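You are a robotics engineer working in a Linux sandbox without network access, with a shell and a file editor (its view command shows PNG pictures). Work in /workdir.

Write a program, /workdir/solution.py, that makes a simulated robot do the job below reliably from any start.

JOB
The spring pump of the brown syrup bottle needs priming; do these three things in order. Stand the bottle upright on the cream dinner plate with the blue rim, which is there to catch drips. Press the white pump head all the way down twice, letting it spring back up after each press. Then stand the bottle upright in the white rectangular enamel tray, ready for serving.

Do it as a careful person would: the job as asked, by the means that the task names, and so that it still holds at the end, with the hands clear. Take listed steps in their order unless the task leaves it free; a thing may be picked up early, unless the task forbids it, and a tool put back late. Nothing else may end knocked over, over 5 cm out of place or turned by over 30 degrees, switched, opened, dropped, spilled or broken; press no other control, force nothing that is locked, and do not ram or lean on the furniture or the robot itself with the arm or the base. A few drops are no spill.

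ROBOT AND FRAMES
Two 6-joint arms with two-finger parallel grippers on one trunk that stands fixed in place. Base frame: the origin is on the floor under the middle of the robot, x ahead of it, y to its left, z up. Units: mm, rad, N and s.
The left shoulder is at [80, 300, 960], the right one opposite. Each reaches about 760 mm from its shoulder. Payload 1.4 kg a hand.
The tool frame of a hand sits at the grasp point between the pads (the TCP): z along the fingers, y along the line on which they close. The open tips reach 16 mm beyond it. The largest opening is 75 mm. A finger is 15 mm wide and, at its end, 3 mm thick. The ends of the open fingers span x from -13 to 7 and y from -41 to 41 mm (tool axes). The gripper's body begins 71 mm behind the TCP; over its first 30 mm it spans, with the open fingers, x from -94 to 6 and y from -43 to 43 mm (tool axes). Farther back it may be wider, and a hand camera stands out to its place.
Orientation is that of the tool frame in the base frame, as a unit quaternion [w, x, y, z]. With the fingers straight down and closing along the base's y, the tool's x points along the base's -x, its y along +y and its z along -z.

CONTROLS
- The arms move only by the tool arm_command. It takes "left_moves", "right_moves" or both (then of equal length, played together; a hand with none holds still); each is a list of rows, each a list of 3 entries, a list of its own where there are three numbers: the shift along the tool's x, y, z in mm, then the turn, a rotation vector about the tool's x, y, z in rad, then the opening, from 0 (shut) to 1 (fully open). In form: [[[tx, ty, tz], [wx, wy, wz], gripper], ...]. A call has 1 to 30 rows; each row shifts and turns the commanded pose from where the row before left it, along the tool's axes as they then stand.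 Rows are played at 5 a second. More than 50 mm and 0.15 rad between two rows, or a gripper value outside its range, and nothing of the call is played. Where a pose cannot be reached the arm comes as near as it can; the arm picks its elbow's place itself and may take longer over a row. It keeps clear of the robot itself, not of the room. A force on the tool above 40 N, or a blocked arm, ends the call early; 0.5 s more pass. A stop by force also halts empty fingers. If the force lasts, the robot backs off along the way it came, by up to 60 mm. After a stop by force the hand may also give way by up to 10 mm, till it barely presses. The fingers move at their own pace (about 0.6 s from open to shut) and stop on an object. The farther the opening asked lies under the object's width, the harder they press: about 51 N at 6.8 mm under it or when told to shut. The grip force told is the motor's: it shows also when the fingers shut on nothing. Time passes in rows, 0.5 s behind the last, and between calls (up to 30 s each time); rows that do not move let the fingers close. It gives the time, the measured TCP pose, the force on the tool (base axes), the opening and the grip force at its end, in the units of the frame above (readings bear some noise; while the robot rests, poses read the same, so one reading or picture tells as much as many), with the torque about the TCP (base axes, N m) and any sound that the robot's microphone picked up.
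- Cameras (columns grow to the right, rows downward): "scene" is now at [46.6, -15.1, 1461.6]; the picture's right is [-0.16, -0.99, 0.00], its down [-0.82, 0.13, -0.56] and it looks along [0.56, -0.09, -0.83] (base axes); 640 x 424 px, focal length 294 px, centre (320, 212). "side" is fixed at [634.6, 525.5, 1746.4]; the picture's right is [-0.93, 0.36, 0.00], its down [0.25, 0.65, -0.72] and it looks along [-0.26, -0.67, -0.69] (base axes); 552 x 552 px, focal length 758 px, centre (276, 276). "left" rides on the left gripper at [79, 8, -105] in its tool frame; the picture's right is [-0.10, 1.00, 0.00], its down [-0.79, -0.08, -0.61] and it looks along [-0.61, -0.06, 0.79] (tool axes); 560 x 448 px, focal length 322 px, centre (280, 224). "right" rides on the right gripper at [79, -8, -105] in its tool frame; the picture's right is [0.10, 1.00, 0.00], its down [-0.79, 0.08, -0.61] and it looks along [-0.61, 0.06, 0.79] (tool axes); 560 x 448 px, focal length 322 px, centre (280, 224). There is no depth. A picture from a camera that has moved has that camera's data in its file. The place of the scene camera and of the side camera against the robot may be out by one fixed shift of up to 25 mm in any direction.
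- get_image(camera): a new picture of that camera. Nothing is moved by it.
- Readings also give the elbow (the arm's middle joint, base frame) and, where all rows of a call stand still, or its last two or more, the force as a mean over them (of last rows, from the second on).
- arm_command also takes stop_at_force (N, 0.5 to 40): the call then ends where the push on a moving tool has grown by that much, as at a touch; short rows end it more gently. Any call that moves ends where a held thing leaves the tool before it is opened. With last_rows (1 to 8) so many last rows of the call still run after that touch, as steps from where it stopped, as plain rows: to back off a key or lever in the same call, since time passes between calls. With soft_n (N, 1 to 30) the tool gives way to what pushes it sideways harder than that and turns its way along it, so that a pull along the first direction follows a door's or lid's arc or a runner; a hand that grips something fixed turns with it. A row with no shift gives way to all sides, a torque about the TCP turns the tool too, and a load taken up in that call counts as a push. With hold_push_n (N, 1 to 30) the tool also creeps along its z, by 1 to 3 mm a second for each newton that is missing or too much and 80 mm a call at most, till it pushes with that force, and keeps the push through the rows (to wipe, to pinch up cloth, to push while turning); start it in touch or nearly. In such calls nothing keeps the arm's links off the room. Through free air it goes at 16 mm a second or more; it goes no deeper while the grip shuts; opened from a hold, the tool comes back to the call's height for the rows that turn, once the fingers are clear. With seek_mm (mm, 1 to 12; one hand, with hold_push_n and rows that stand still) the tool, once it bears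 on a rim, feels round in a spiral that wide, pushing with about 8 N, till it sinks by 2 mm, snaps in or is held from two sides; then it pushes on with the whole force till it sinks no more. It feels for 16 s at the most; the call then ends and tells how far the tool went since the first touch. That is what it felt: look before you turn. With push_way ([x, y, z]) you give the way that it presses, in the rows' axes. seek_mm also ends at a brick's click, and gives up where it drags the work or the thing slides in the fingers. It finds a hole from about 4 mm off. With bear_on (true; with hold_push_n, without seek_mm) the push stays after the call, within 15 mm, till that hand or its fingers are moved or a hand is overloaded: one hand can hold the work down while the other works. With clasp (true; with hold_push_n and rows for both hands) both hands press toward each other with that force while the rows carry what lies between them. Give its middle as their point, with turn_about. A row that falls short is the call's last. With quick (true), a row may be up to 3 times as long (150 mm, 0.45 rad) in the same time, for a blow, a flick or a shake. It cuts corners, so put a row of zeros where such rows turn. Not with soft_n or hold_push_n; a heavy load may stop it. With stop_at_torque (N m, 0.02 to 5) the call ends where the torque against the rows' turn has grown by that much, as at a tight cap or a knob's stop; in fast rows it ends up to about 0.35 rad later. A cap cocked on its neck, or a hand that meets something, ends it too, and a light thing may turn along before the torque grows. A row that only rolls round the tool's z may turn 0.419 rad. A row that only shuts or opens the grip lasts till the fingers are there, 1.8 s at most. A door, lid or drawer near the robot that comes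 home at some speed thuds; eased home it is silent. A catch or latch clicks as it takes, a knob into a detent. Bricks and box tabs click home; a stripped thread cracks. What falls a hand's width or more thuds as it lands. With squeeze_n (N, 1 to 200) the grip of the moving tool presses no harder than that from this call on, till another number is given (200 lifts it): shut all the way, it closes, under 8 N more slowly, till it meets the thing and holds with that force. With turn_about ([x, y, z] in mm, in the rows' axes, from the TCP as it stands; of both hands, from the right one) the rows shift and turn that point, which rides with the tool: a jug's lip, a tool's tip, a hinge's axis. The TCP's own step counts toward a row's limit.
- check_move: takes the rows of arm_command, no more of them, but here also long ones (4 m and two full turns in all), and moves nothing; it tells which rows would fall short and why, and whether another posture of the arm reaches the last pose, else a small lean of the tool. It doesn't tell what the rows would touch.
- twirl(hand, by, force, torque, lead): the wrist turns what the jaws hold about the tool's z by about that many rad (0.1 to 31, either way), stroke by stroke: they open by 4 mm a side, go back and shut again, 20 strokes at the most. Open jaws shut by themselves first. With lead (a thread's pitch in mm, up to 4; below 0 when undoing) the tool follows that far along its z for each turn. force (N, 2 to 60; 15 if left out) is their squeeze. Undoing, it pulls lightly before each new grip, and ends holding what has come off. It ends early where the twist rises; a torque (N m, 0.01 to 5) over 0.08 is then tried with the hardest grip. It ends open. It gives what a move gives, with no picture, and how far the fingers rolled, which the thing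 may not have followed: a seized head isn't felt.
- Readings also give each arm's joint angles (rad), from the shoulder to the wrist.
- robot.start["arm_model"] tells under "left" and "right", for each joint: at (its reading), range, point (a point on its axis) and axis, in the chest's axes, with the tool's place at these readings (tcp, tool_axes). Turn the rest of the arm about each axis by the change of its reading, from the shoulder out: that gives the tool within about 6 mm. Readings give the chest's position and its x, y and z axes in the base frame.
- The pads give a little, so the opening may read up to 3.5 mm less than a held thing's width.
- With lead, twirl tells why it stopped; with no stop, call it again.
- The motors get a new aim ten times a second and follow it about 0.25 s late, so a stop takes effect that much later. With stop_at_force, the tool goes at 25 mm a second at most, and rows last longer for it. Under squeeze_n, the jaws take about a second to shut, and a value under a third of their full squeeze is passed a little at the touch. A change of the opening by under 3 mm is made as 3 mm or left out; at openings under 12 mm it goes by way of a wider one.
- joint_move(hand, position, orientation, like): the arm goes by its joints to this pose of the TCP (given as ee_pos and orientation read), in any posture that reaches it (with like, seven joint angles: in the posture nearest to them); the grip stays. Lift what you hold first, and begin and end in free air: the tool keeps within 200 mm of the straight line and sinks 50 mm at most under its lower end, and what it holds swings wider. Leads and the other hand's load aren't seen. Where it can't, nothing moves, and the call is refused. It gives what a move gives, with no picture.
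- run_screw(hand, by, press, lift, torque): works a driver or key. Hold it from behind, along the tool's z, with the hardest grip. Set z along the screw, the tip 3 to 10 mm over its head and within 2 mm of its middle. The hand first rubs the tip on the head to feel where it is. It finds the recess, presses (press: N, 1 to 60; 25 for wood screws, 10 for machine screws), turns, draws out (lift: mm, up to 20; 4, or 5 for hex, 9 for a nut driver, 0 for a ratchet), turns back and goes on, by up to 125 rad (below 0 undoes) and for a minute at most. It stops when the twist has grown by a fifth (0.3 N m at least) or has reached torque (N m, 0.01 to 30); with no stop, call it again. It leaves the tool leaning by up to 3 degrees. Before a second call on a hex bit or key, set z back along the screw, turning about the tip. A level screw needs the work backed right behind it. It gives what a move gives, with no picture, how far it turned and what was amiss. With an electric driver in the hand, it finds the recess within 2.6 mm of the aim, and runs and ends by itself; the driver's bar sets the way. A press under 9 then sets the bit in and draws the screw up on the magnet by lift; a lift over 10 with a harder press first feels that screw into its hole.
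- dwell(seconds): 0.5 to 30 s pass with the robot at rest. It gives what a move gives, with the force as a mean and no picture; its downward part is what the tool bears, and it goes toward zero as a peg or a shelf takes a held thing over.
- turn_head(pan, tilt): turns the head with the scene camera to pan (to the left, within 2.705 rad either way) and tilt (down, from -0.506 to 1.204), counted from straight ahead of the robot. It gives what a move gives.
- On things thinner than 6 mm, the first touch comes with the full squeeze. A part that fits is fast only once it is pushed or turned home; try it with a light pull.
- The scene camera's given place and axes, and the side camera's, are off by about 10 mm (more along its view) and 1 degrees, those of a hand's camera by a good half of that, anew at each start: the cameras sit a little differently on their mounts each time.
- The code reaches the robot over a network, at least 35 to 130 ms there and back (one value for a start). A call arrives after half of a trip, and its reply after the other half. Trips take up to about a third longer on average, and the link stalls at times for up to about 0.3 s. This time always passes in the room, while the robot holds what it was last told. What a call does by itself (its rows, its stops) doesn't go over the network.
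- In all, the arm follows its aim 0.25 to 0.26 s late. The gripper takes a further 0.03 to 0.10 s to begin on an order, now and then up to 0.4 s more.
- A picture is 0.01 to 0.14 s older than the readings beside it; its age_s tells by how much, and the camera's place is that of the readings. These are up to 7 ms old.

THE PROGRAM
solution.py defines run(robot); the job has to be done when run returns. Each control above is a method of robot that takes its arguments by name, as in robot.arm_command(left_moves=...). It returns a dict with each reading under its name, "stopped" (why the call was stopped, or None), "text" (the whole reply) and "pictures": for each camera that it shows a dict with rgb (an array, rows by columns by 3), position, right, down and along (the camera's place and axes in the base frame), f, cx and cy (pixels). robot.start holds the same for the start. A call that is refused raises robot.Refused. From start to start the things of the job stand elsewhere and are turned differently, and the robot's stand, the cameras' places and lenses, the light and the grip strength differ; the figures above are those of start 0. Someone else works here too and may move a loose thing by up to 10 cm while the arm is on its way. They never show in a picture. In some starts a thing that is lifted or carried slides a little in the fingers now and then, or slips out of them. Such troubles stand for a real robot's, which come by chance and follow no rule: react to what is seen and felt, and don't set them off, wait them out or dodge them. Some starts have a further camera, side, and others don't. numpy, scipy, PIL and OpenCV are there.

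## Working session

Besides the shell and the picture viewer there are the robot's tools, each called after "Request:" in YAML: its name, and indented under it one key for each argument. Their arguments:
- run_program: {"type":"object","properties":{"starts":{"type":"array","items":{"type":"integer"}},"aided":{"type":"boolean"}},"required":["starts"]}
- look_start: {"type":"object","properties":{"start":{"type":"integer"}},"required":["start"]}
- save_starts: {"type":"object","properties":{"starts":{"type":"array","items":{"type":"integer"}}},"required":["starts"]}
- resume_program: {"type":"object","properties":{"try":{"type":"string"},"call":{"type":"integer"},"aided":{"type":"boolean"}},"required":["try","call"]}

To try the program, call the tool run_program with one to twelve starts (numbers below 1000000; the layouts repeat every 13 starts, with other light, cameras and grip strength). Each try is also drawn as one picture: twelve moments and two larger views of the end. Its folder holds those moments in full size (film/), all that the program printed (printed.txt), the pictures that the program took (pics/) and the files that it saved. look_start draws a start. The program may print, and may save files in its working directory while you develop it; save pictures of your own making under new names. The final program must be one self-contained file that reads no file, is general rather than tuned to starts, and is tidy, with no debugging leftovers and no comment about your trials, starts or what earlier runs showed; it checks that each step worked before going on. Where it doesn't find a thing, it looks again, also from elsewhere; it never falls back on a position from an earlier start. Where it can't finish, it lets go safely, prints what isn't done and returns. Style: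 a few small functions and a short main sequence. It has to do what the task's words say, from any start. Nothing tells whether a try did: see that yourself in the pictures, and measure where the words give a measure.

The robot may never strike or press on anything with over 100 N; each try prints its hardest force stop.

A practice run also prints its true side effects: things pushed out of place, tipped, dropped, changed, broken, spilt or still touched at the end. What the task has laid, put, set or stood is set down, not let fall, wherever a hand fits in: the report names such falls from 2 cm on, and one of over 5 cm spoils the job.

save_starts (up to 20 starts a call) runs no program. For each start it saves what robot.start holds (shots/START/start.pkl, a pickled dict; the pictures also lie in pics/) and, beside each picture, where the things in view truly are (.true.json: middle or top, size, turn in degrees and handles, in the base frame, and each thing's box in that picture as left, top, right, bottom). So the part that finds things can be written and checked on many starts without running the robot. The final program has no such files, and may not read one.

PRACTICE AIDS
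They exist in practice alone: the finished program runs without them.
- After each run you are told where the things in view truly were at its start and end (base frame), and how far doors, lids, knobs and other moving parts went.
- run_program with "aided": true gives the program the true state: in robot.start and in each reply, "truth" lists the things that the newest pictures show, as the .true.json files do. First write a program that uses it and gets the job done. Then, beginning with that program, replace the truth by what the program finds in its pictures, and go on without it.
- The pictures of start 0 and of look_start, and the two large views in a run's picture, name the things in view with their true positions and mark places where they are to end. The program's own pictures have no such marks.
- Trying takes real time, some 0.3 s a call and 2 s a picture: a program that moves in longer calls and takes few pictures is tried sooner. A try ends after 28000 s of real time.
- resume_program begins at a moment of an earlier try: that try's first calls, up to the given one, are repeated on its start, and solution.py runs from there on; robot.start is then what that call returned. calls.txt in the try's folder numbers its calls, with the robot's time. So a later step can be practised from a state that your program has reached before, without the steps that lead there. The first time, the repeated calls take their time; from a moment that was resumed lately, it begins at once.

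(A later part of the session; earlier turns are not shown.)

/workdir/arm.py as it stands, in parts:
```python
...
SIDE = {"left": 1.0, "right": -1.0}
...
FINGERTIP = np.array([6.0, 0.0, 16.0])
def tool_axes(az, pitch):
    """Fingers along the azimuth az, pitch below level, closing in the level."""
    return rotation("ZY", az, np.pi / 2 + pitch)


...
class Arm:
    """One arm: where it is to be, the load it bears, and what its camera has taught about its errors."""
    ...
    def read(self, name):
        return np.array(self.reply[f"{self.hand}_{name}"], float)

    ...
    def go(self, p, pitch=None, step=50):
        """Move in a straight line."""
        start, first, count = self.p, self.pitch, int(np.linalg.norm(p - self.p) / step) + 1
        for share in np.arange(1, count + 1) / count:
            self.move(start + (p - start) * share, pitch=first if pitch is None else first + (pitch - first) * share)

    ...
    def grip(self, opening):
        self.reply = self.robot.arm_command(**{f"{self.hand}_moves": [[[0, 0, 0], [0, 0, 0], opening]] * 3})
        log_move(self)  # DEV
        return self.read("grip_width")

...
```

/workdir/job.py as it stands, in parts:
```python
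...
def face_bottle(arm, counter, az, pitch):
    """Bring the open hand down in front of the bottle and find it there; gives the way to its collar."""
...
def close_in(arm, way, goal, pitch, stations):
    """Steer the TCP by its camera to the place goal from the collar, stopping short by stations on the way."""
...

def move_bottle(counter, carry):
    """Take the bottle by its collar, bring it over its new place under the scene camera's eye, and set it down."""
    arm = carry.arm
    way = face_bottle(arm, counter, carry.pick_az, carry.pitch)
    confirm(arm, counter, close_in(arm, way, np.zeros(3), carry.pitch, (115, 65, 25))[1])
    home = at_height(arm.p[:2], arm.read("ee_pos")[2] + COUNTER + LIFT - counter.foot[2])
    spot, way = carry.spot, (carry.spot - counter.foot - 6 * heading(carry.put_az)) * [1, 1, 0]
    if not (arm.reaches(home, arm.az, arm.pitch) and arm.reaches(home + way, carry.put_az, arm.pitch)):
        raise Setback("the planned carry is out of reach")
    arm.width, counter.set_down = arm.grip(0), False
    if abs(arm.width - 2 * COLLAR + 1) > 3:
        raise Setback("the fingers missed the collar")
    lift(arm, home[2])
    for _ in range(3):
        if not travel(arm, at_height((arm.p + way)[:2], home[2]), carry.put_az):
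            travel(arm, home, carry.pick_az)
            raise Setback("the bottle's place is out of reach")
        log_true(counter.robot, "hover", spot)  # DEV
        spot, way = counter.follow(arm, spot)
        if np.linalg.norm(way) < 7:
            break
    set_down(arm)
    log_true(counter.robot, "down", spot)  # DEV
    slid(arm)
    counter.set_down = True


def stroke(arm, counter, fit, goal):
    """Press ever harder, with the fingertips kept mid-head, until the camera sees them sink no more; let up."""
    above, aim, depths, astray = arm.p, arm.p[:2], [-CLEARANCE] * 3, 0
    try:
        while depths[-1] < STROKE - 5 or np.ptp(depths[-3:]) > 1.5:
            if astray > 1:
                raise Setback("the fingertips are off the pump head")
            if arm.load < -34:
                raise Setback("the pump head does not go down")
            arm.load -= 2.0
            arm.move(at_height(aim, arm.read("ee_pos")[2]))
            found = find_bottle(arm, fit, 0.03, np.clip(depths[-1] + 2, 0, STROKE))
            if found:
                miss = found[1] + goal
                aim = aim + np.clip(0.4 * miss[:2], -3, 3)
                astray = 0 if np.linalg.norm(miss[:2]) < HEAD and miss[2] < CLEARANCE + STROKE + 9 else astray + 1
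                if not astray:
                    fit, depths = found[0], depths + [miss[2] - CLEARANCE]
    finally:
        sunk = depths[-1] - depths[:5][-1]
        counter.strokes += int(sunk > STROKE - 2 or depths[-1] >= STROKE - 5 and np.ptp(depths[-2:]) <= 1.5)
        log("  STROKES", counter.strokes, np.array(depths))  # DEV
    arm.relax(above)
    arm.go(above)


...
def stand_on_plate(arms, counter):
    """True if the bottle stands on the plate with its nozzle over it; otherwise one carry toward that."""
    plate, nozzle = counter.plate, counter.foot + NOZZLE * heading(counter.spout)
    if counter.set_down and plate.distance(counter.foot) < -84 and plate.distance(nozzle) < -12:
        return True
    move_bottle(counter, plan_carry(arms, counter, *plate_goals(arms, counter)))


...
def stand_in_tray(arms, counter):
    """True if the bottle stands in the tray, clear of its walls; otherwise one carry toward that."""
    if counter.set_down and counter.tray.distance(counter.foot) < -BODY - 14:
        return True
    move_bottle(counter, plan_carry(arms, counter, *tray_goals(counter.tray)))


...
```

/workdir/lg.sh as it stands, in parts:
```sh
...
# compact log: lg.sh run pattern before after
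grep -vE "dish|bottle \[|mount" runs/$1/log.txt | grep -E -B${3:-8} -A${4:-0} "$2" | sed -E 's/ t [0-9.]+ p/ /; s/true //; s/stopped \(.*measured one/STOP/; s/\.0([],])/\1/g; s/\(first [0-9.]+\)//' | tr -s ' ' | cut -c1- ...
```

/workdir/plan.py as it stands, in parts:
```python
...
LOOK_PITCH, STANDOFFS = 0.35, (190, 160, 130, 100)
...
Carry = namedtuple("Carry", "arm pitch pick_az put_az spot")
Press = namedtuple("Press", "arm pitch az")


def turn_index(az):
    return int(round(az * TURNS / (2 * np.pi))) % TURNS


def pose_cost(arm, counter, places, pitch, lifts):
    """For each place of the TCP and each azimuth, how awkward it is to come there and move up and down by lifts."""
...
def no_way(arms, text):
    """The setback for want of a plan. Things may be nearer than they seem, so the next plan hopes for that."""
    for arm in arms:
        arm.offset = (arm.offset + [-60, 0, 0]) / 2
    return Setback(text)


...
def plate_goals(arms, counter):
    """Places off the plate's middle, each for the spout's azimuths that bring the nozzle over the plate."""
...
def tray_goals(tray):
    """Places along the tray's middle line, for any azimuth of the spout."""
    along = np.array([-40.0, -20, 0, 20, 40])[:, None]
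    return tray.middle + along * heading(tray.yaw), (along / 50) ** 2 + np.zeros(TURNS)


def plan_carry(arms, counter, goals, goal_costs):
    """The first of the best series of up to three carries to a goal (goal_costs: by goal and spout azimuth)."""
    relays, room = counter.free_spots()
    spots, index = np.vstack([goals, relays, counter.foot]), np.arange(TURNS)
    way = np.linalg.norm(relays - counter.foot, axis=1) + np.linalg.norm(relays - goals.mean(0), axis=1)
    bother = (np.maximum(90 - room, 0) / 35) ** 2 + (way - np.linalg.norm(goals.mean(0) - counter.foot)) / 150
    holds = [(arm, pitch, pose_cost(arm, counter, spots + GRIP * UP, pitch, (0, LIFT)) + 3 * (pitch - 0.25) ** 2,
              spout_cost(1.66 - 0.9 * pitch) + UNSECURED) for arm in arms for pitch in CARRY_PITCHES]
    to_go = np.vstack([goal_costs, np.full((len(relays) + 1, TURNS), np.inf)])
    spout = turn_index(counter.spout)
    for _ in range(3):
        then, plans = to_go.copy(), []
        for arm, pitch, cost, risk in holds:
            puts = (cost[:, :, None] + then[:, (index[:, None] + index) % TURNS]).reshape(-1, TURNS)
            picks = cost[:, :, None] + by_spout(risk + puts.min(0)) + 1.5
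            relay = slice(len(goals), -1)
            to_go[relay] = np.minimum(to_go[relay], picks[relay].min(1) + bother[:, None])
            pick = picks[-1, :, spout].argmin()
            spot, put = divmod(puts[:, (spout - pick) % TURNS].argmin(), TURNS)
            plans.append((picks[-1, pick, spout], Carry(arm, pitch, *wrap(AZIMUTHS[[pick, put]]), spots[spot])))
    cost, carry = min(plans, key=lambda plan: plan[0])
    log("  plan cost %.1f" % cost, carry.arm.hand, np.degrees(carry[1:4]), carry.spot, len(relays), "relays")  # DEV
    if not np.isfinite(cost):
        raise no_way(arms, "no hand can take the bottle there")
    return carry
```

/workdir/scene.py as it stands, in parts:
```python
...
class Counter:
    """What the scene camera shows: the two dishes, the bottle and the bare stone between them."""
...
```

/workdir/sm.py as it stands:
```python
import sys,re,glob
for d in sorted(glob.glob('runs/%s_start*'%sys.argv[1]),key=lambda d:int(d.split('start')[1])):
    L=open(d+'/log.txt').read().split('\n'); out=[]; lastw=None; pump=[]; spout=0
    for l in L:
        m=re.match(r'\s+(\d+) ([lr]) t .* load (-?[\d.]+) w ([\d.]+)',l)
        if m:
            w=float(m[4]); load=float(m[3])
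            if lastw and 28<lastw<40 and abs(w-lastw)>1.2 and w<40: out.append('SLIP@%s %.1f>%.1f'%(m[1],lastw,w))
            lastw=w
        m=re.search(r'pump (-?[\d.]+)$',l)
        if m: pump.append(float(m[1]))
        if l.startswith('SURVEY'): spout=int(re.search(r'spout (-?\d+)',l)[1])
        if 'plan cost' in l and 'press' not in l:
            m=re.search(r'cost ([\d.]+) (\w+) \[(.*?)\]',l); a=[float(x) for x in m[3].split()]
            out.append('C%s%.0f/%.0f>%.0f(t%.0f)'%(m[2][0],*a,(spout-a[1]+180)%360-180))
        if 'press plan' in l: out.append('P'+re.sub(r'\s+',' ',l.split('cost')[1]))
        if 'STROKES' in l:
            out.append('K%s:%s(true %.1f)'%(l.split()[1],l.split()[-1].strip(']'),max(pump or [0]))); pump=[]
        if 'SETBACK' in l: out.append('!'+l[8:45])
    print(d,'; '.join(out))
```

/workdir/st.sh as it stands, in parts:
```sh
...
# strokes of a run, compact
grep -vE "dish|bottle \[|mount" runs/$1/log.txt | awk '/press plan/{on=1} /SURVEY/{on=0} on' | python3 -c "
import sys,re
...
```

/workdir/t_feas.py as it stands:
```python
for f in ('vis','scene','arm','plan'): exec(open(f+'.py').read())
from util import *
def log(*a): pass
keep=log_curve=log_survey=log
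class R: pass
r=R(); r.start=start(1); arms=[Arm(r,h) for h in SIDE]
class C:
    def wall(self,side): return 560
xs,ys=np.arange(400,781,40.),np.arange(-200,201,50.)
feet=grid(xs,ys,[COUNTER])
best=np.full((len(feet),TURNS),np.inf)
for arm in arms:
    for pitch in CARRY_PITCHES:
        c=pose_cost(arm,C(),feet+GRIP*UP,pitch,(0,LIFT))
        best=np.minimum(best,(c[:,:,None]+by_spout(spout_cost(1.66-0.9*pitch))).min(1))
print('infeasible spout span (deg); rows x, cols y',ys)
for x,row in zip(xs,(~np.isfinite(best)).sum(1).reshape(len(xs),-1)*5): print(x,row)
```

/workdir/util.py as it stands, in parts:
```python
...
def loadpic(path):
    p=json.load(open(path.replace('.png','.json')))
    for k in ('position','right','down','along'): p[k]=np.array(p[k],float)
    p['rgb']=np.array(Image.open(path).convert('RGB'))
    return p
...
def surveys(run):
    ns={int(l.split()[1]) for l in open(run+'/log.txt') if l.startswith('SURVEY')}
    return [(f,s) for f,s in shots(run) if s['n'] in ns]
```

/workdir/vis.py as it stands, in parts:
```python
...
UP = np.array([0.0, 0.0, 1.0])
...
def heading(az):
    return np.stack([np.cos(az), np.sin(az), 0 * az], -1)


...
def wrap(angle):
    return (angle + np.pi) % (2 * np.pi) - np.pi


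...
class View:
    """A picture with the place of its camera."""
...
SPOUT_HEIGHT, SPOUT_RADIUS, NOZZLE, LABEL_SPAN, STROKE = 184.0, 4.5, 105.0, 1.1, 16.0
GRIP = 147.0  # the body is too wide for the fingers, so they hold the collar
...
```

Request:
run_program:
  starts: [46,47,48,49,50,51,53,54,58,63]
  aided: true

```text
start 46: the program ran to its end; ended at 238 s after 277 calls; force stops 0; side effects: none; picture: runs/022_start46/film.png
truly, at the start (base frame, mm): cocoa syrup bottle middle [463.0, -53.0, 977.0], turned 86.0 degrees; dirty plate middle [581.0, -341.0, 912.0], turned -166.0 degrees; syrup pump middle [486.0, -55.0, 1080.0], slid to -0.0 (shut 0.0, open 16.0); enamel tray middle [515.0, 361.0, 915.0], turned -119.0 degrees; right window cupboard door middle [408.0, -304.0, 504.0], turned to 0.0 degrees (shut 0.0, open 88.0); top kitchen drawer middle [610.0, 573.0, 752.0], slid to 0.0 (shut 0.0, open 432.0); left window cupboard door middle [408.0, 139.0, 503.0], turned to 0.0 degrees (shut 0.0, open 100.0)
truly, at the end (base frame, mm): cocoa syrup bottle middle [515.0, 357.0, 981.0], turned 142.0 degrees; dirty plate middle [581.0, -341.0, 912.0], turned -166.0 degrees; syrup pump middle [530.0, 375.0, 1084.0], slid to -0.0 (shut 0.0, open 16.0); enamel tray middle [515.0, 361.0, 915.0], turned -119.0 degrees
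truly, parts that move: syrup pump slides from 0 (shut) to 16 (open) mm: -0 at the start, -0 to 16 on the way, -0 at the end; right window cupboard door turns from 0 (shut) to 88 (open) degrees: 0 at the start, 0 to 0 on the way, 0 at the end; top kitchen drawer slides from 0 (shut) to 432 (open) mm: 0 at the start, 0 to 0 on the way, 0 at the end; left window cupboard door turns from 0 (shut) to 100 (open) degrees: 0 at the start, 0 to 0 on the way, 0 at the end
The bottle is primed and stands in the tray.

start 47: the program ran to its end; ended at 181 s after 237 calls; force stops 0; side effects: none; picture: runs/022_start47/film.png
truly, at the start (base frame, mm): cocoa syrup bottle middle [413.0, -80.0, 977.0], turned -163.0 degrees; dirty plate middle [431.0, -315.0, 912.0], turned 98.0 degrees; syrup pump middle [406.0, -58.0, 1080.0], slid to -0.0 (shut 0.0, open 16.0); enamel tray middle [459.0, 268.0, 915.0], turned 115.0 degrees; white tub middle [672.0, 110.0, 925.0], turned -90.0 degrees
truly, at the end (base frame, mm): cocoa syrup bottle middle [462.0, 256.0, 981.0], turned -129.0 degrees; dirty plate middle [431.0, -315.0, 912.0], turned 98.0 degrees; syrup pump middle [444.0, 270.0, 1084.0], slid to -0.0 (shut 0.0, open 16.0); enamel tray middle [459.0, 268.0, 915.0], turned 115.0 degrees
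truly, parts that move: syrup pump slides from 0 (shut) to 16 (open) mm: -0 at the start, -0 to 16 on the way, -0 at the end; top kitchen drawer slides from 0 (shut) to 432 (open) mm: 0 at the start, 0 to 0 on the way, 0 at the end
The bottle is primed and stands in the tray.

start 48: the program ran to its end; ended at 239 s after 283 calls; force stops 0; side effects: none; picture: runs/022_start48/film.png
truly, at the start (base frame, mm): cocoa syrup bottle middle [472.0, 55.0, 977.0], turned 19.0 degrees; dirty plate middle [467.0, -273.0, 912.0], turned -82.0 degrees; syrup pump middle [479.0, 33.0, 1080.0], slid to -0.0 (shut 0.0, open 16.0); enamel tray middle [502.0, 351.0, 915.0], turned -31.0 degrees; left window cupboard door middle [408.0, 189.0, 503.0], turned to 0.0 degrees (shut 0.0, open 100.0); right window cupboard door middle [408.0, -254.0, 504.0], turned to 0.0 degrees (shut 0.0, open 88.0)
truly, at the end (base frame, mm): cocoa syrup bottle middle [498.0, 346.0, 981.0], turned -4.0 degrees; dirty plate middle [467.0, -273.0, 912.0], turned -82.0 degrees; syrup pump middle [496.0, 323.0, 1084.0], slid to -0.0 (shut 0.0, open 16.0); enamel tray middle [502.0, 351.0, 915.0], turned -31.0 degrees
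truly, parts that move: syrup pump slides from 0 (shut) to 16 (open) mm: -0 at the start, -0 to 16 on the way, -0 at the end; left window cupboard door turns from 0 (shut) to 100 (open) degrees: 0 at the start, 0 to 0 on the way, 0 at the end; right window cupboard door turns from 0 (shut) to 88 (open) degrees: 0 at the start, 0 to 0 on the way, 0 at the end; top kitchen drawer slides from 0 (shut) to 432 (open) mm: 0 at the start, 0 to 0 on the way, 0 at the end
Setback: the bottle may have been moved.
Setback: the bottle may have been moved.
The bottle is primed and stands in the tray.

start 49: the program ran to its end; ended at 178 s after 222 calls; force stops 0; side effects: none; picture: runs/022_start49/film.png
truly, at the start (base frame, mm): cocoa syrup bottle middle [504.0, 22.0, 977.0], turned -137.0 degrees; dirty plate middle [542.0, -326.0, 912.0], turned -62.0 degrees; syrup pump middle [488.0, 39.0, 1080.0], slid to -0.0 (shut 0.0, open 16.0); enamel tray middle [572.0, 254.0, 915.0], turned 12.0 degrees; left window cupboard door middle [408.0, 239.0, 503.0], turned to 0.0 degrees (shut 0.0, open 100.0); right window cupboard door middle [408.0, -204.0, 504.0], turned to 0.0 degrees (shut 0.0, open 88.0)
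truly, at the end (base frame, mm): cocoa syrup bottle middle [529.0, 245.0, 981.0], turned -131.0 degrees; dirty plate middle [542.0, -326.0, 912.0], turned -62.0 degrees; syrup pump middle [512.0, 260.0, 1084.0], slid to -0.0 (shut 0.0, open 16.0); enamel tray middle [572.0, 254.0, 915.0], turned 12.0 degrees
truly, parts that move: syrup pump slides from 0 (shut) to 16 (open) mm: -0 at the start, -0 to 16 on the way, -0 at the end; left window cupboard door turns from 0 (shut) to 100 (open) degrees: 0 at the start, 0 to 0 on the way, 0 at the end; right window cupboard door turns from 0 (shut) to 88 (open) degrees: 0 at the start, 0 to 0 on the way, 0 at the end
Setback: stopped (right hand): the arm was blocked (hand on something outside); the commanded pose is now the measured one.
The bottle is primed and stands in the tray.

start 50: the program ran to its end; ended at 257 s after 291 calls; force stops 0; side effects: none; picture: runs/022_start50/film.png
truly, at the start (base frame, mm): cocoa syrup bottle middle [541.0, -45.0, 977.0], turned 65.0 degrees; dirty plate middle [689.0, -293.0, 912.0], turned 30.0 degrees; syrup pump middle [562.0, -55.0, 1080.0], slid to -0.0 (shut 0.0, open 16.0); enamel tray middle [592.0, 277.0, 915.0], turned 9.0 degrees; right window cupboard door middle [508.0, -304.0, 504.0], turned to 0.0 degrees (shut 0.0, open 88.0)
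truly, at the end (base frame, mm): cocoa syrup bottle middle [579.0, 269.0, 981.0], turned 126.0 degrees; dirty plate middle [689.0, -293.0, 912.0], turned 30.0 degrees; syrup pump middle [598.0, 283.0, 1084.0], slid to -0.0 (shut 0.0, open 16.0); enamel tray middle [592.0, 277.0, 915.0], turned 9.0 degrees
truly, parts that move: syrup pump slides from 0 (shut) to 16 (open) mm: -0 at the start, -0 to 16 on the way, -0 at the end; right window cupboard door turns from 0 (shut) to 88 (open) degrees: 0 at the start, 0 to 0 on the way, 0 at the end; top kitchen drawer slides from 0 (shut) to 432 (open) mm: 0 at the start, 0 to 0 on the way, 0 at the end
Setback: the bottle has been moved.
The bottle is primed and stands in the tray.

start 51: the program ran to its end; ended at 177 s after 226 calls; force stops 0; side effects: none; picture: runs/022_start51/film.png
truly, at the start (base frame, mm): cocoa syrup bottle middle [662.0, 89.0, 977.0], turned 22.0 degrees; dirty plate middle [434.0, -157.0, 912.0], turned -75.0 degrees; syrup pump middle [670.0, 68.0, 1080.0], slid to -0.0 (shut 0.0, open 16.0); enamel tray middle [473.0, 210.0, 915.0], turned -72.0 degrees; dirty mug middle [771.0, -230.0, 948.0], turned 180.0 degrees; kitchen roll middle [830.0, -390.0, 1015.0], turned -90.0 degrees; tin of board oil middle [810.0, -50.0, 911.0], turned -90.0 degrees
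truly, at the end (base frame, mm): cocoa syrup bottle middle [470.0, 213.0, 981.0], turned 68.0 degrees; dirty plate middle [434.0, -157.0, 912.0], turned -75.0 degrees; syrup pump middle [491.0, 204.0, 1084.0], slid to -0.0 (shut 0.0, open 16.0); enamel tray middle [473.0, 210.0, 915.0], turned -72.0 degrees
truly, parts that move: syrup pump slides from 0 (shut) to 16 (open) mm: -0 at the start, -0 to 16 on the way, -0 at the end
The bottle is primed and stands in the tray.

start 53: the program ran to its end; ended at 355 s after 410 calls; force stops 0; side effects: none; picture: runs/022_start53/film.png
truly, at the start (base frame, mm): cocoa syrup bottle middle [504.0, -47.0, 977.0], turned -62.0 degrees; dirty plate middle [584.0, -318.0, 912.0], turned 125.0 degrees; syrup pump middle [484.0, -58.0, 1080.0], slid to -0.0 (shut 0.0, open 16.0); enamel tray middle [496.0, 313.0, 915.0], turned -51.0 degrees; left window cupboard door middle [408.0, 239.0, 503.0], turned to 0.0 degrees (shut 0.0, open 100.0); right window cupboard door middle [408.0, -204.0, 504.0], turned to 0.0 degrees (shut 0.0, open 88.0)
truly, at the end (base frame, mm): cocoa syrup bottle middle [489.0, 311.0, 981.0], turned 131.0 degrees; dirty plate middle [584.0, -318.0, 912.0], turned 125.0 degrees; syrup pump middle [506.0, 326.0, 1084.0], slid to -0.0 (shut 0.0, open 16.0); enamel tray middle [496.0, 313.0, 915.0], turned -51.0 degrees
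truly, parts that move: syrup pump slides from 0 (shut) to 16 (open) mm: -0 at the start, -0 to 16 on the way, -0 at the end; left window cupboard door turns from 0 (shut) to 100 (open) degrees: 0 at the start, 0 to 0 on the way, 0 at the end; right window cupboard door turns from 0 (shut) to 88 (open) degrees: 0 at the start, 0 to 0 on the way, 0 at the end
Setback: the bottle may have been moved.
Setback: the bottle has been moved.
Setback: the hand's camera does not make out the bottle.
The bottle is primed and stands in the tray.

start 54: the program ran to its end; ended at 271 s after 333 calls; force stops 0; side effects: none; picture: runs/022_start54/film.png
truly, at the start (base frame, mm): cocoa syrup bottle middle [501.0, 35.0, 977.0], turned 20.0 degrees; dirty plate middle [606.0, -176.0, 912.0], turned 163.0 degrees; syrup pump middle [509.0, 13.0, 1080.0], slid to -0.0 (shut 0.0, open 16.0); enamel tray middle [494.0, 437.0, 915.0], turned -83.0 degrees; right window cupboard door middle [408.0, -304.0, 504.0], turned to 0.0 degrees (shut 0.0, open 88.0); left window cupboard door middle [408.0, 139.0, 503.0], turned to 0.0 degrees (shut 0.0, open 100.0); top kitchen drawer middle [610.0, 573.0, 752.0], slid to 0.0 (shut 0.0, open 432.0)
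truly, at the end (base frame, mm): cocoa syrup bottle middle [494.0, 436.0, 981.0], turned 153.0 degrees; dirty plate middle [606.0, -176.0, 912.0], turned 163.0 degrees; syrup pump middle [504.0, 456.0, 1084.0], slid to -0.0 (shut 0.0, open 16.0); enamel tray middle [494.0, 437.0, 915.0], turned -83.0 degrees
truly, parts that move: syrup pump slides from 0 (shut) to 16 (open) mm: -0 at the start, -0 to 16 on the way, -0 at the end; right window cupboard door turns from 0 (shut) to 88 (open) degrees: 0 at the start, 0 to 0 on the way, 0 at the end; left window cupboard door turns from 0 (shut) to 100 (open) degrees: 0 at the start, 0 to 0 on the way, 0 at the end; top kitchen drawer slides from 0 (shut) to 432 (open) mm: 0 at the start, 0 to 0 on the way, 0 at the end
Setback: the bottle may have been moved.
Setback: the hand's camera does not make out the bottle.
The bottle is primed and stands in the tray.

start 58: the program ran to its end; ended at 51 s after 37 calls; force stops 0; side effects: none; picture: runs/022_start58/film.png
truly, at the start (base frame, mm): cocoa syrup bottle middle [632.0, -68.0, 977.0], turned -88.0 degrees; dirty plate middle [561.0, -295.0, 912.0], turned -92.0 degrees; syrup pump middle [609.0, -69.0, 1080.0], slid to -0.0 (shut 0.0, open 16.0); enamel tray middle [527.0, 213.0, 915.0], turned -103.0 degrees; top kitchen drawer middle [610.0, 473.0, 752.0], slid to 0.0 (shut 0.0, open 432.0); right window cupboard door middle [408.0, -404.0, 504.0], turned to 0.0 degrees (shut 0.0, open 88.0)
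truly, at the end (base frame, mm): cocoa syrup bottle middle [720.0, -108.0, 977.0], turned -90.0 degrees; dirty plate middle [561.0, -295.0, 912.0], turned -92.0 degrees; syrup pump middle [697.0, -108.0, 1080.0], slid to -0.0 (shut 0.0, open 16.0); enamel tray middle [527.0, 213.0, 915.0], turned -103.0 degrees
truly, parts that move: syrup pump slides from 0 (shut) to 16 (open) mm: -0 at the start, -0 to -0 on the way, -0 at the end; top kitchen drawer slides from 0 (shut) to 432 (open) mm: 0 at the start, 0 to 0 on the way, 0 at the end; right window cupboard door turns from 0 (shut) to 88 (open) degrees: 0 at the start, 0 to 0 on the way, 0 at the end
Setback: the hand's camera does not make out the bottle.
Setback: no hand can take the bottle there.
Setback: no hand can take the bottle there.
Setback: a pose is out of the right arm's reach.
Setback: a pose is out of the right arm's reach.
Setback: a pose is out of the right arm's reach.
Setback: a pose is out of the right arm's reach.
Setback: a pose is out of the right arm's reach.
Setback: a pose is out of the right arm's reach.
Setback: a pose is out of the right arm's reach.
Setback: a pose is out of the right arm's reach.
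Setback: a pose is out of the right arm's reach.
Not done: stand the bottle on the plate; press the pump twice; stand the bottle in the tray

start 63: the program ran to its end; ended at 271 s after 310 calls; force stops 0; side effects: none; picture: runs/022_start63/film.png
truly, at the start (base frame, mm): cocoa syrup bottle middle [541.0, -45.0, 977.0], turned 65.0 degrees; dirty plate middle [689.0, -293.0, 912.0], turned 30.0 degrees; syrup pump middle [562.0, -55.0, 1080.0], slid to -0.0 (shut 0.0, open 16.0); enamel tray middle [592.0, 277.0, 915.0], turned 9.0 degrees; right window cupboard door middle [508.0, -304.0, 504.0], turned to 0.0 degrees (shut 0.0, open 88.0)
truly, at the end (base frame, mm): cocoa syrup bottle middle [581.0, 272.0, 981.0], turned 131.0 degrees; dirty plate middle [689.0, -293.0, 912.0], turned 30.0 degrees; syrup pump middle [598.0, 287.0, 1084.0], slid to -0.0 (shut 0.0, open 16.0); enamel tray middle [592.0, 277.0, 915.0], turned 9.0 degrees
truly, parts that move: syrup pump slides from 0 (shut) to 16 (open) mm: -0 at the start, -0 to 16 on the way, -0 at the end; right window cupboard door turns from 0 (shut) to 88 (open) degrees: 0 at the start, 0 to 0 on the way, 0 at the end; top kitchen drawer slides from 0 (shut) to 432 (open) mm: 0 at the start, 0 to 0 on the way, 0 at the end
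Setback: the bottle may have been moved.
Setback: stopped (right hand): the arm was blocked (hand on something outside); the commanded pose is now the measured one.
Setback: stopped (right hand): the arm was blocked (hand on something outside); the commanded pose is now the measured one.
The bottle is primed and stands in the tray.
```

```bash
cd /workdir; mkdir -p old/ctx6 && cp vis.py scene.py arm.py plan.py job.py old/ctx6/; python3 sm.py 022 | sed 's/runs\/022_//' | cut -c1-380; grep -E "SURVEY|plan cost" runs/022_start58/log.txt | cut -c1-80 | head -8; sed -n 1,40p runs/022_start58/calls.txt | cut -c1-60 | sed -n 12,30p
```

```text
start46 Cr14/55>15(t-59); P 1.0 right [37. 15.]; K1:14.8(true 16.0); K2:14.7(true 16.0); Cr14/15>50(t-55); Cl7/-70>-10(t62)
start47 Cr14/40>15(t68); P 0.4 right [53. 15.]; K1:14.5(true 16.0); K2:14.3(true 16.0); Cr0/15>70(t69)
start48 Cr14/10>20(t-82); !the bottle may have been moved; Cl0/-10>-70(t-60); !the bottle may have been moved; Cr0/25>-5(t-95); P 0.5 right [45. 25.]; K1:(true 16.0); K2:13.6(true 16.0); Cl0/-40>-25(t-60)
start49 Cr14/65>0(t69); P 1.1 right [45. 0.]; K1:14.6(true 16.0); K2:15.8(true 16.0); !stopped (right hand): the arm was blo; Cr0/-15>55(t85)
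start50 Cr7/40>20(t-64); !the bottle has been moved; Cr7/55>20(t-91); P 3.3 right [15. 25.]; K1:13.7(true 16.0); K2:13.7(true 16.0); Cr7/-10>55(t-62); Cl7/-70>-25(t60)
start51 Cr0/30>40(t-96); P 0.4 right [45. 40.]; K1:13.4(true 16.0); K2:12.1(true 16.0); Cr7/25>65(t-85)
start53 Cl14/-75>-5(t-79); Cr14/0>5(t-82); !the bottle may have been moved; Cr0/15>-15(t-97); P 1.7 right [ 25. -45.]; !the bottle has been moved; P 1.3 right [ 37. -30.]; K1:14.2(true 16.0); K2:14.8(true 16.0); Cr14/-30>70(t-86); Cl7/-10>-10(t88); !the hand's camera does not make out t; Cl14/-70>-25(t62)
start54 Cr14/10>30(t-80); !the bottle may have been moved; Cr14/-5>35(t-65); P 1.2 right [30. 50.]; K1:14.6(true 16.0); !the hand's camera does not make out t; P 1.3 right [30. 35.]; K2:15.2(true 16.0); Cr14/25>65(t-65); Cl14/-65>0(t61)
SURVEY 4 foot [660.1 -84.  900. ] spout -180 plate [ 584.3 -311.   905. ] tray [
  plan cost 10.1 right [ 0. 65. 15.] [ 591.8 -324.   905. ] 197 relays
SURVEY 27 foot [ 749.9 -124.   900. ] spout 178 plate [ 584.3 -311.   905. ] tra
  plan cost inf left [  0.   0. -60.] [ 500. -125.  900.] 192 relays
SURVEY 28 foot [ 748.3 -124.6  900. ] spout -180 plate [ 584.3 -311.   905. ] tr
  plan cost inf left [  0.   0. -65.] [ 525. -125.  900.] 194 relays
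SURVEY 29 foot [ 748.3 -124.6  900. ] spout -180 plate [ 584.3 -311.   905. ] tr
  plan cost 19.5 right [ 0. 65. 15.] [ 591.8 -324.   905. ] 195 relays
12 12.8 s joint_move
13 12.8 s get_image
14 14.2 s joint_move
15 15.2 s joint_move
16 15.2 s get_image
17 16.3 s get_image
18 17.8 s joint_move
19 19.1 s arm_command
20 20.4 s arm_command
21 21.3 s joint_move
22 22.1 s joint_move
23 22.9 s joint_move
24 23.7 s joint_move
25 24.5 s joint_move
26 25.8 s joint_move
27 25.9 s get_image
28 28.4 s get_image
29 30.9 s get_image
30 33.4 s get_imageTraceback (most recent call last):
  File "/workdir/sm.py", line 14, in <module>
    m=re.search(r'cost ([\d.]+) (\w+) \[(.*?)\]',l); a=[float(x) for x in m[3].split()]
                                                                          ~^^^
TypeError: 'NoneType' object is not subscriptable
```

```bash
cd /workdir && python3 - <<'E'
def sub(f,*pairs):
    s=open(f).read()
    for a,b in pairs:
        assert s.count(a)==1,(f,a,s.count(a))
        s=s.replace(a,b)
    open(f,'w').write(s)
sub('plan.py',
('''Press = namedtuple("Press", "arm pitch az")
''','''Press = namedtuple("Press", "arm pitch az")
Turn = namedtuple("Turn", "arm az start end")
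'''),
('''def plan_carry(arms, counter, goals, goal_costs):
    """The first of the best series of up to three carries to a goal (goal_costs: by goal and spout azimuth)."""
''','''def plan_carry(arms, counter, spout, goals, goal_costs):
    """The cost and the first of the best series of up to three carries to a goal (goal_costs: by spout azimuth)."""
'''),
('    spout = turn_index(counter.spout)\n    for _ in range(3)','    spout = turn_index(spout)\n    for _ in range(3)'),
('''    cost, carry = min(plans, key=lambda plan: plan[0])
    log("  plan cost %.1f" % cost, carry.arm.hand, np.degrees(carry[1:4]), carry.spot, len(relays), "relays")  # DEV
    if not np.isfinite(cost):
        raise no_way(arms, "no hand can take the bottle there")
    return carry
''','''    return min(plans, key=lambda plan: plan[0])


def plan_turn(arms, counter, angle):
    """The cost and the way of swinging a spout that faces the robot round by angle, with the shut fingertips."""
    az = wrap(counter.spout + np.pi)
    tips = 81 * heading(counter.spout + np.array([-0.48 * np.sign(angle), angle])) + (SPOUT_HEIGHT - 6) * UP
    path = tips - tool_axes(az, LOOK_PITCH) @ FINGERTIP
    costs = [pose_cost(arm, counter, counter.foot + path, LOOK_PITCH, (0,))[:, turn_index(az)].max() for arm in arms]
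    return min(costs) + 7, Turn(arms[np.argmin(costs)], az, *(path - GRIP * UP))


def plan_move(arms, counter, goals):
    """The next carry toward the goals; or a turn of the bottle, if its spout bars every good hold."""
    plans = [plan_carry(arms, counter, counter.spout, *goals)]
    for angle in (-1.0, 1.0):
        cost, turn = plan_turn(arms, counter, angle)
        if cost < plans[0][0]:
            plans.append((cost + plan_carry(arms, counter, counter.spout + angle, *goals)[0], turn))
    cost, move = min(plans, key=lambda plan: plan[0])
    log_plan(cost, move, plans)  # DEV
    if not np.isfinite(cost):
        raise no_way(arms, "no hand can take the bottle there")
    return move
'''))
sub('job.py',
('''def move_bottle(counter, carry):''','''def carry_bottle(counter, carry):'''),
('''def stroke(arm''','''def turn_bottle(counter, turn):
    """Put the shut fingertips beside the spout and push it round."""
    arm = turn.arm
    way = face_bottle(arm, counter, turn.az, LOOK_PITCH)
    arm.grip(0)
    close_in(arm, way, turn.start, LOOK_PITCH, (50,))
    start = arm.p
    arm.go(start + turn.end - turn.start, step=20)
    arm.go(start - 30 * heading(turn.az))


def move_bottle(arms, counter, goals):
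    move = plan_move(arms, counter, goals)
    (turn_bottle if isinstance(move, Turn) else carry_bottle)(counter, move)


def stroke(arm'''),
('move_bottle(counter, plan_carry(arms, counter, *plate_goals(arms, counter)))','move_bottle(arms, counter, plate_goals(arms, counter))'),
('move_bottle(counter, plan_carry(arms, counter, *tray_goals(counter.tray)))','move_bottle(arms, counter, tray_goals(counter.tray))'),
('with its nozzle over it; otherwise one carry toward that','with its nozzle over it; otherwise one move toward that'),
('clear of its walls; otherwise one carry toward that','clear of its walls; otherwise one move toward that'),
)
open('dev.py','a').write('''def log_plan(cost, move, plans):
    if hasattr(move, "spot"): log("  plan cost %.1f" % min(cost, 99), move.arm.hand, np.degrees(move[1:4]), move.spot, [round(float(p[0]), 1) for p in plans])
    else: log("  TURN cost %.1f" % cost, move.arm.hand, "%.0f" % np.degrees(move.az), move.start, move.end, [round(float(p[0]), 1) for p in plans])
''')
s=open('sm.py').read()
s=s.replace("        if 'press plan' in l:","        if 'TURN' in l: out.append('TURN')\n        if 'press plan' in l:")
open('sm.py','w').write(s)
E
./build.sh; sed -i 's/r.start=start(1)/r.start=start(6)/' t_feas.py; cat > t_turn.py <<'E'
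for f in ('vis','scene','arm','plan'): exec(open(f+'.py').read())
from util import *
np.set_printoptions(precision=0,suppress=True,linewidth=200)
def log(*a): pass
keep=log_curve=log_survey=log
last=[0]
def log_plan(cost,move,plans): last[0]=cost
class R: pass
r=R(); r.start=start(6); arms=[Arm(r,h) for h in SIDE]
c=Counter(r); c.read(View(loadpic(surveys('runs/022_start58')[0][0]))); c.known_spots=[]
c.plate.middle=np.array([561,-295,905.]); G=plate_goals(arms,c)
for foot in ((632,-68),(680,-110),(720,-108),(720,0),(700,100),(745,-150)):
    row=[]
    for sp in range(120,250,15):
        c.foot=np.array([*foot,900.]); c.spout=wrap(np.radians(sp))
        for a in arms: a.offset=np.zeros(3)
        try: m=plan_move(arms,c,G); row.append('%s%s%.0f'%('T' if isinstance(m,Turn) else 'C',m.arm.hand[0],last[0]))
        except Setback: row.append('--')
    print(foot,' '.join('%5s'%x for x in row),flush=True)
E
python3 t_turn.py
```

```text
1133 solution.py
(632, -68)   Cr2   Cr3   Cr3   Cr4   Cr7   Cl8   Cl7   Cl7   Cr4
(680, -110)   Cr3   Cr3   Cr3   Cr5  Tr11  Tr11  Tr11   Cr8   Cr4
(720, -108)   Cr3   Cr3   Cr5  Cr11  Tr17  Tr12  Tr14  Cr13   Cr7
(720, 0)   Cr6   Cr7  Cr11  Tl16    --  Tr20  Cl16  Cl11  Cl10
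(700, 100)   Cl8  Cl12  Tl14  Tl14  Tl17  Cl11   Cl8   Cl7   Cl6
(745, -150)   Cr4   Cr5   Cr9    --  Tr18  Tr14  Tr20  Cr16   Cr8
```

```bash
cd /workdir; sed -i 's/return min(costs) + 7, Turn/return min(costs) + (-4 if abs(wrap(counter.spout + np.pi)) < 0.55 and counter.foot[2] == COUNTER else 7), Turn/' solution.py; grep -c "(-4 if" solution.py
```

```text
1
```

Request:
run_program:
  starts: [58,6,0,1]
  aided: true

```text
start 58: the program ran to its end; ended at 220 s after 275 calls; force stops 0; side effects: none; picture: runs/023_start58/film.png
truly, at the start (base frame, mm): cocoa syrup bottle middle [632.0, -68.0, 977.0], turned -88.0 degrees; dirty plate middle [561.0, -295.0, 912.0], turned -92.0 degrees; syrup pump middle [609.0, -69.0, 1080.0], slid to -0.0 (shut 0.0, open 16.0); enamel tray middle [527.0, 213.0, 915.0], turned -103.0 degrees; top kitchen drawer middle [610.0, 473.0, 752.0], slid to 0.0 (shut 0.0, open 432.0); right window cupboard door middle [408.0, -404.0, 504.0], turned to 0.0 degrees (shut 0.0, open 88.0)
truly, at the end (base frame, mm): cocoa syrup bottle middle [525.0, 195.0, 981.0], turned -132.0 degrees; dirty plate middle [561.0, -295.0, 912.0], turned -92.0 degrees; syrup pump middle [508.0, 211.0, 1084.0], slid to -0.0 (shut 0.0, open 16.0); enamel tray middle [527.0, 213.0, 915.0], turned -103.0 degrees
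truly, parts that move: syrup pump slides from 0 (shut) to 16 (open) mm: -0 at the start, -0 to 16 on the way, -0 at the end; top kitchen drawer slides from 0 (shut) to 432 (open) mm: 0 at the start, 0 to 0 on the way, 0 at the end; right window cupboard door turns from 0 (shut) to 88 (open) degrees: 0 at the start, 0 to 0 on the way, 0 at the end
Setback: the bottle has been moved.
The bottle is primed and stands in the tray.

start 6: the program ran to its end; ended at 227 s after 284 calls; force stops 0; side effects: none; picture: runs/023_start6/film.png
truly, at the start (base frame, mm): cocoa syrup bottle middle [632.0, -68.0, 977.0], turned -88.0 degrees; dirty plate middle [561.0, -295.0, 912.0], turned -92.0 degrees; syrup pump middle [609.0, -69.0, 1080.0], slid to -0.0 (shut 0.0, open 16.0); enamel tray middle [527.0, 213.0, 915.0], turned -103.0 degrees; top kitchen drawer middle [610.0, 473.0, 752.0], slid to 0.0 (shut 0.0, open 432.0); right window cupboard door middle [408.0, -404.0, 504.0], turned to 0.0 degrees (shut 0.0, open 88.0)
truly, at the end (base frame, mm): cocoa syrup bottle middle [524.0, 198.0, 981.0], turned -134.0 degrees; dirty plate middle [561.0, -295.0, 912.0], turned -92.0 degrees; syrup pump middle [507.0, 213.0, 1084.0], slid to -0.0 (shut 0.0, open 16.0); enamel tray middle [527.0, 213.0, 915.0], turned -103.0 degrees
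truly, parts that move: syrup pump slides from 0 (shut) to 16 (open) mm: -0 at the start, -0 to 16 on the way, -0 at the end; top kitchen drawer slides from 0 (shut) to 432 (open) mm: 0 at the start, 0 to 0 on the way, 0 at the end; right window cupboard door turns from 0 (shut) to 88 (open) degrees: 0 at the start, 0 to 0 on the way, 0 at the end
Setback: the bottle has been moved.
The bottle is primed and stands in the tray.

start 0: the program ran to its end; ended at 223 s after 276 calls; force stops 0; side effects: none; picture: runs/023_start0/film.png
truly, at the start (base frame, mm): cocoa syrup bottle middle [421.0, -81.0, 977.0], turned -73.0 degrees; dirty plate middle [505.0, -417.0, 912.0], turned 173.0 degrees; syrup pump middle [399.0, -88.0, 1080.0], slid to -0.0 (shut 0.0, open 16.0); enamel tray middle [496.0, 88.0, 915.0], turned -7.0 degrees
truly, at the end (base frame, mm): cocoa syrup bottle middle [496.0, 88.0, 981.0], turned -155.0 degrees; dirty plate middle [505.0, -417.0, 912.0], turned 173.0 degrees; syrup pump middle [487.0, 109.0, 1084.0], slid to -0.0 (shut 0.0, open 16.0); enamel tray middle [496.0, 88.0, 915.0], turned -7.0 degrees
truly, parts that move: syrup pump slides from 0 (shut) to 16 (open) mm: -0 at the start, -0 to 16 on the way, -0 at the end
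The bottle is primed and stands in the tray.

start 1: the program ran to its end; ended at 296 s after 367 calls; force stops 0; side effects: none; picture: runs/023_start1/film.png
truly, at the start (base frame, mm): cocoa syrup bottle middle [504.0, -47.0, 977.0], turned -62.0 degrees; dirty plate middle [584.0, -318.0, 912.0], turned 125.0 degrees; syrup pump middle [484.0, -58.0, 1080.0], slid to -0.0 (shut 0.0, open 16.0); enamel tray middle [496.0, 313.0, 915.0], turned -51.0 degrees; left window cupboard door middle [408.0, 239.0, 503.0], turned to 0.0 degrees (shut 0.0, open 100.0); right window cupboard door middle [408.0, -204.0, 504.0], turned to 0.0 degrees (shut 0.0, open 88.0)
truly, at the end (base frame, mm): cocoa syrup bottle middle [487.0, 303.0, 981.0], turned 132.0 degrees; dirty plate middle [584.0, -318.0, 912.0], turned 125.0 degrees; syrup pump middle [505.0, 318.0, 1084.0], slid to -0.0 (shut 0.0, open 16.0); enamel tray middle [496.0, 313.0, 915.0], turned -51.0 degrees
truly, parts that move: syrup pump slides from 0 (shut) to 16 (open) mm: -0 at the start, -0 to 16 on the way, -0 at the end; left window cupboard door turns from 0 (shut) to 100 (open) degrees: 0 at the start, 0 to 0 on the way, 0 at the end; right window cupboard door turns from 0 (shut) to 88 (open) degrees: 0 at the start, 0 to 0 on the way, 0 at the end; shutter crank turns from 0 (shut) to 3600 (open) degrees: 2614.7 at the start, 2614.7 to 2614.7 on the way, 2614.7 at the end
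Setback: the bottle has been moved.
The bottle is primed and stands in the tray.
```

```bash
cd /workdir && python3 sm.py 023 | sed 's/runs\/023_//' | cut -c1-300; for s in 58 6 0 1; do echo == $s; grep -vE "dish|bottle \[|mount" runs/023_start$s/log.txt | awk '/TURN/{on=1; print} /SURVEY/{on=0} on && / t /' | sed -E 's/ t [0-9.]+ p/ /; s/true //; s/\.0([],])/\1/g; s/ az.*err/ e/; s/load.*\|//; s/pump.*//' | tr -s ' ' | awk '{k=$(NF-6)$(NF-5)$NF; if(k!=p) print; p=k}' | cut -c1-120; done
```

```text
start0 TURN; Cr14/60>-5(t82); P 0.6 right [37. 0.]; K1:15.2(true 16.0); K2:15.4(true 16.0); Cr14/0>55(t72); SLIP@223 35.2>30.8
start1 TURN; !the bottle has been moved; TURN; Cr14/60>0(t68); P 1.5 right [37. 0.]; K1:14.7(true 16.0); K2:14.7(true 16.0); Cr14/0>-20(t70); SLIP@237 35.3>30.4; Cl7/-55>-10(t77); SLIP@319 34.6>33.0
start6 TURN; !the bottle has been moved; TURN; Cr14/50>15(t74); P 0.6 right [30. 40.]; K1:14.9(true 16.0); K2:14.6(true 16.0); Cr0/15>60(t77)
start58 TURN; !the bottle has been moved; TURN; Cr7/40>15(t74); P 0.7 right [30. 40.]; K1:14.7(true 16.0); K2:14.8(true 16.0); Cr0/15>60(t77)
== 58
 TURN cost 0.0 right 0 [-84.8 -37.4 42.1] [-56.7 68.2 42.1] [10.1, 0, 1.6]
 6 r [ 470.1 -84. 1147. ] e [ 1.2 1.2 -4.7] [632, -68, 977] tilt 0 yaw -88.0 
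 16 r [ 548.7 -111.4 1082.3] e [-2.3 0.3 2.4] [656, -66, 977] tilt 0 yaw -88.0 
 18 r [ 548.7 -111.4 1084.7] e [-2.2 0.3 2.2] [685, -64, 977] tilt 0 yaw -88.0 
 TURN cost 1.8 right 0 [-84.8 -37.4 42.1] [-56.7 68.2 42.1] [11.5, 1.8, 3.8]
 29 r [ 501. -69.1 1135.7] e [ 1.8 1. -8. ] [685, -64, 977] tilt 0 yaw -88.0 
 42 r [ 617.1 -70.4 1076.3] e [-0. -4.7 7.3] [685, -63, 977] tilt 0 yaw -92.0 
 43 r [ 621.8 -52.8 1076.3] e [ 0.3 -6.3 10.7] [684, -60, 977] tilt 0 yaw -98.0 
 44 r [ 626.5 -35.2 1076.3] e [ 0.7 -8.2 9.5] [680, -55, 977] tilt 0 yaw -111.0 
 45 r [ 631.2 -17.6 1076.3] e [-0.3 -7.3 8. ] [674, -45, 977] tilt 0 yaw -132.0 
 46 r [ 635.9 0. 1076.3] e [-0.6 -5.8 9.3] [669, -35, 977] tilt 0 yaw -151.0 
== 6
 TURN cost -0.2 right 2 [-83.5 -40.3 42.1] [-59.1 66.1 42.1] [7, -0.2, 1.1]
 6 r [ 444.2 -57.6 1147. ] e [ 0.4 -0. 0.4] [632, -68, 977] tilt 0 yaw -88.0 
 16 r [ 529. -113.3 1076.6] e [-2.9 0.5 1. ] [605, -67, 977] tilt 0 yaw -87.0 
 17 r [ 551.6 -111.3 1079.7] e [-2.6 0.8 1.8] [570, -65, 977] tilt 0 yaw -86.0 
 20 r [ 551.6 -111.3 1081.5] e [-2. 0.8 1.7] [570, -65, 977] tilt 0 yaw -88.0 
 21 r [ 551.6 -111.3 1081.5] e [-1.1 -0.3 3.6] [570, -61, 978] tilt 2 yaw -89.0 
 22 r [ 511.6 -112.7 1085.5] e [3.6 0.6 1.6] [569, -65, 977] tilt 0 yaw -91.0 
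 TURN cost -0.2 left 0 [-84.8 -37.4 42.1] [-56.7 68.2 42.1] [6, -0.2, 2.9]
 30 l [ 381.9 -49.5 1147. ] e [-0.3 0.3 1.8] [569, -65, 977] tilt 0 yaw -91.0 
 45 l [ 501.9 -64.3 1079.5] e [-2.5 -5.7 -5.1] [568, -64, 977] tilt 0 yaw -95.0 
 46 l [ 506.5 -46.7 1079.5] e [-0.8 -4.8 -5.4] [567, -61, 977] tilt 0 yaw -104.0 
 47 l [ 511.2 -29.1 1079.5] e [-2.1 -6.6 -4.3] [565, -58, 977] tilt 0 yaw -115.0 
 48 l [ 515.9 -11.5 1079.5] e [-1.4 -6.5 -5.4] [562, -51, 977] tilt 0 yaw -129.0 
 49 l [ 520.6 6.1 1079.5] e [-1.7 -7. -6.5] [559, -46, 977] tilt 0 yaw -144.0 
== 0
 TURN cost -0.2 right 16 [-71.2 -59.3 42.1] [-73.3 49.9 42.1] [6.4, -0.2, 2.4]
 6 r [ 221.3 -124.6 1147. ] e [0.6 1.7 3.7] [421, -81, 977] tilt 0 yaw -73.0 
 24 r [ 348.8 -107.4 1094.6] e [-0.5 -4. -2.8] [421, -80, 977] tilt 0 yaw -75.0 
 25 r [ 348.4 -89.2 1094.6] e [ 0.3 -4.8 -0. ] [419, -78, 977] tilt 0 yaw -82.0 
 26 r [ 348.1 -71. 1094.6] e [ 0.6 -6.5 -2. ] [413, -75, 977] tilt 0 yaw -97.0 
 27 r [ 347.7 -52.8 1094.6] e [ 0.4 -6.2 -1.3] [406, -69, 977] tilt 0 yaw -114.0 
 28 r [ 347.4 -34.6 1094.6] e [ 0. -6.5 -0.5] [400, -64, 977] tilt 0 yaw -130.0 
== 1
 TURN cost 0.4 right 26 [-59.8 -70.8 42.1] [-80.9 36.4 42.1] [7.3, 0.4, 0.9]
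 6 r [ 339.3 -114.8 1147. ] e [ 0.2 -1.1 3.8] [504, -47, 977] tilt 0 yaw -62.0 
 19 r [ 460.8 -107.8 1083.3] e [-0.4 -0.4 3.4] [502, -46, 977] tilt 0 yaw -72.0 
 20 r [ 460.8 -107.8 1083.3] e [-0.1 -0.2 4.1] [500, -46, 977] tilt 0 yaw -77.0 
 TURN cost 0.4 right 12 [-75.2 -54.2 42.1] [-69.7 54.9 42.1] [7.9, 0.4, 2.2]
 29 r [ 325.6 -78.3 1135.7] e [-0.8 -1.4 4.5] [500, -46, 977] tilt 0 yaw -77.0 
 44 r [ 427.6 -64.4 1090.7] e [ 0. -4. 3.2] [500, -45, 977] tilt 0 yaw -80.0 
 45 r [ 428.5 -46.2 1090.7] e [ 0.5 -5.2 3.6] [498, -43, 977] tilt 0 yaw -89.0 
 46 r [ 429.4 -28. 1090.7] e [ 0.6 -6.2 1.3] [491, -39, 977] tilt 0 yaw -105.0 
 47 r [ 430.3 -9.9 1090.7] e [ 0.3 -5.1 1.9] [484, -32, 977] tilt 0 yaw -123.0 
 48 r [ 431.2 8.3 1090.7] e [ 0.6 -4.8 3.2] [478, -25, 977] tilt 0 yaw -142.0 
```

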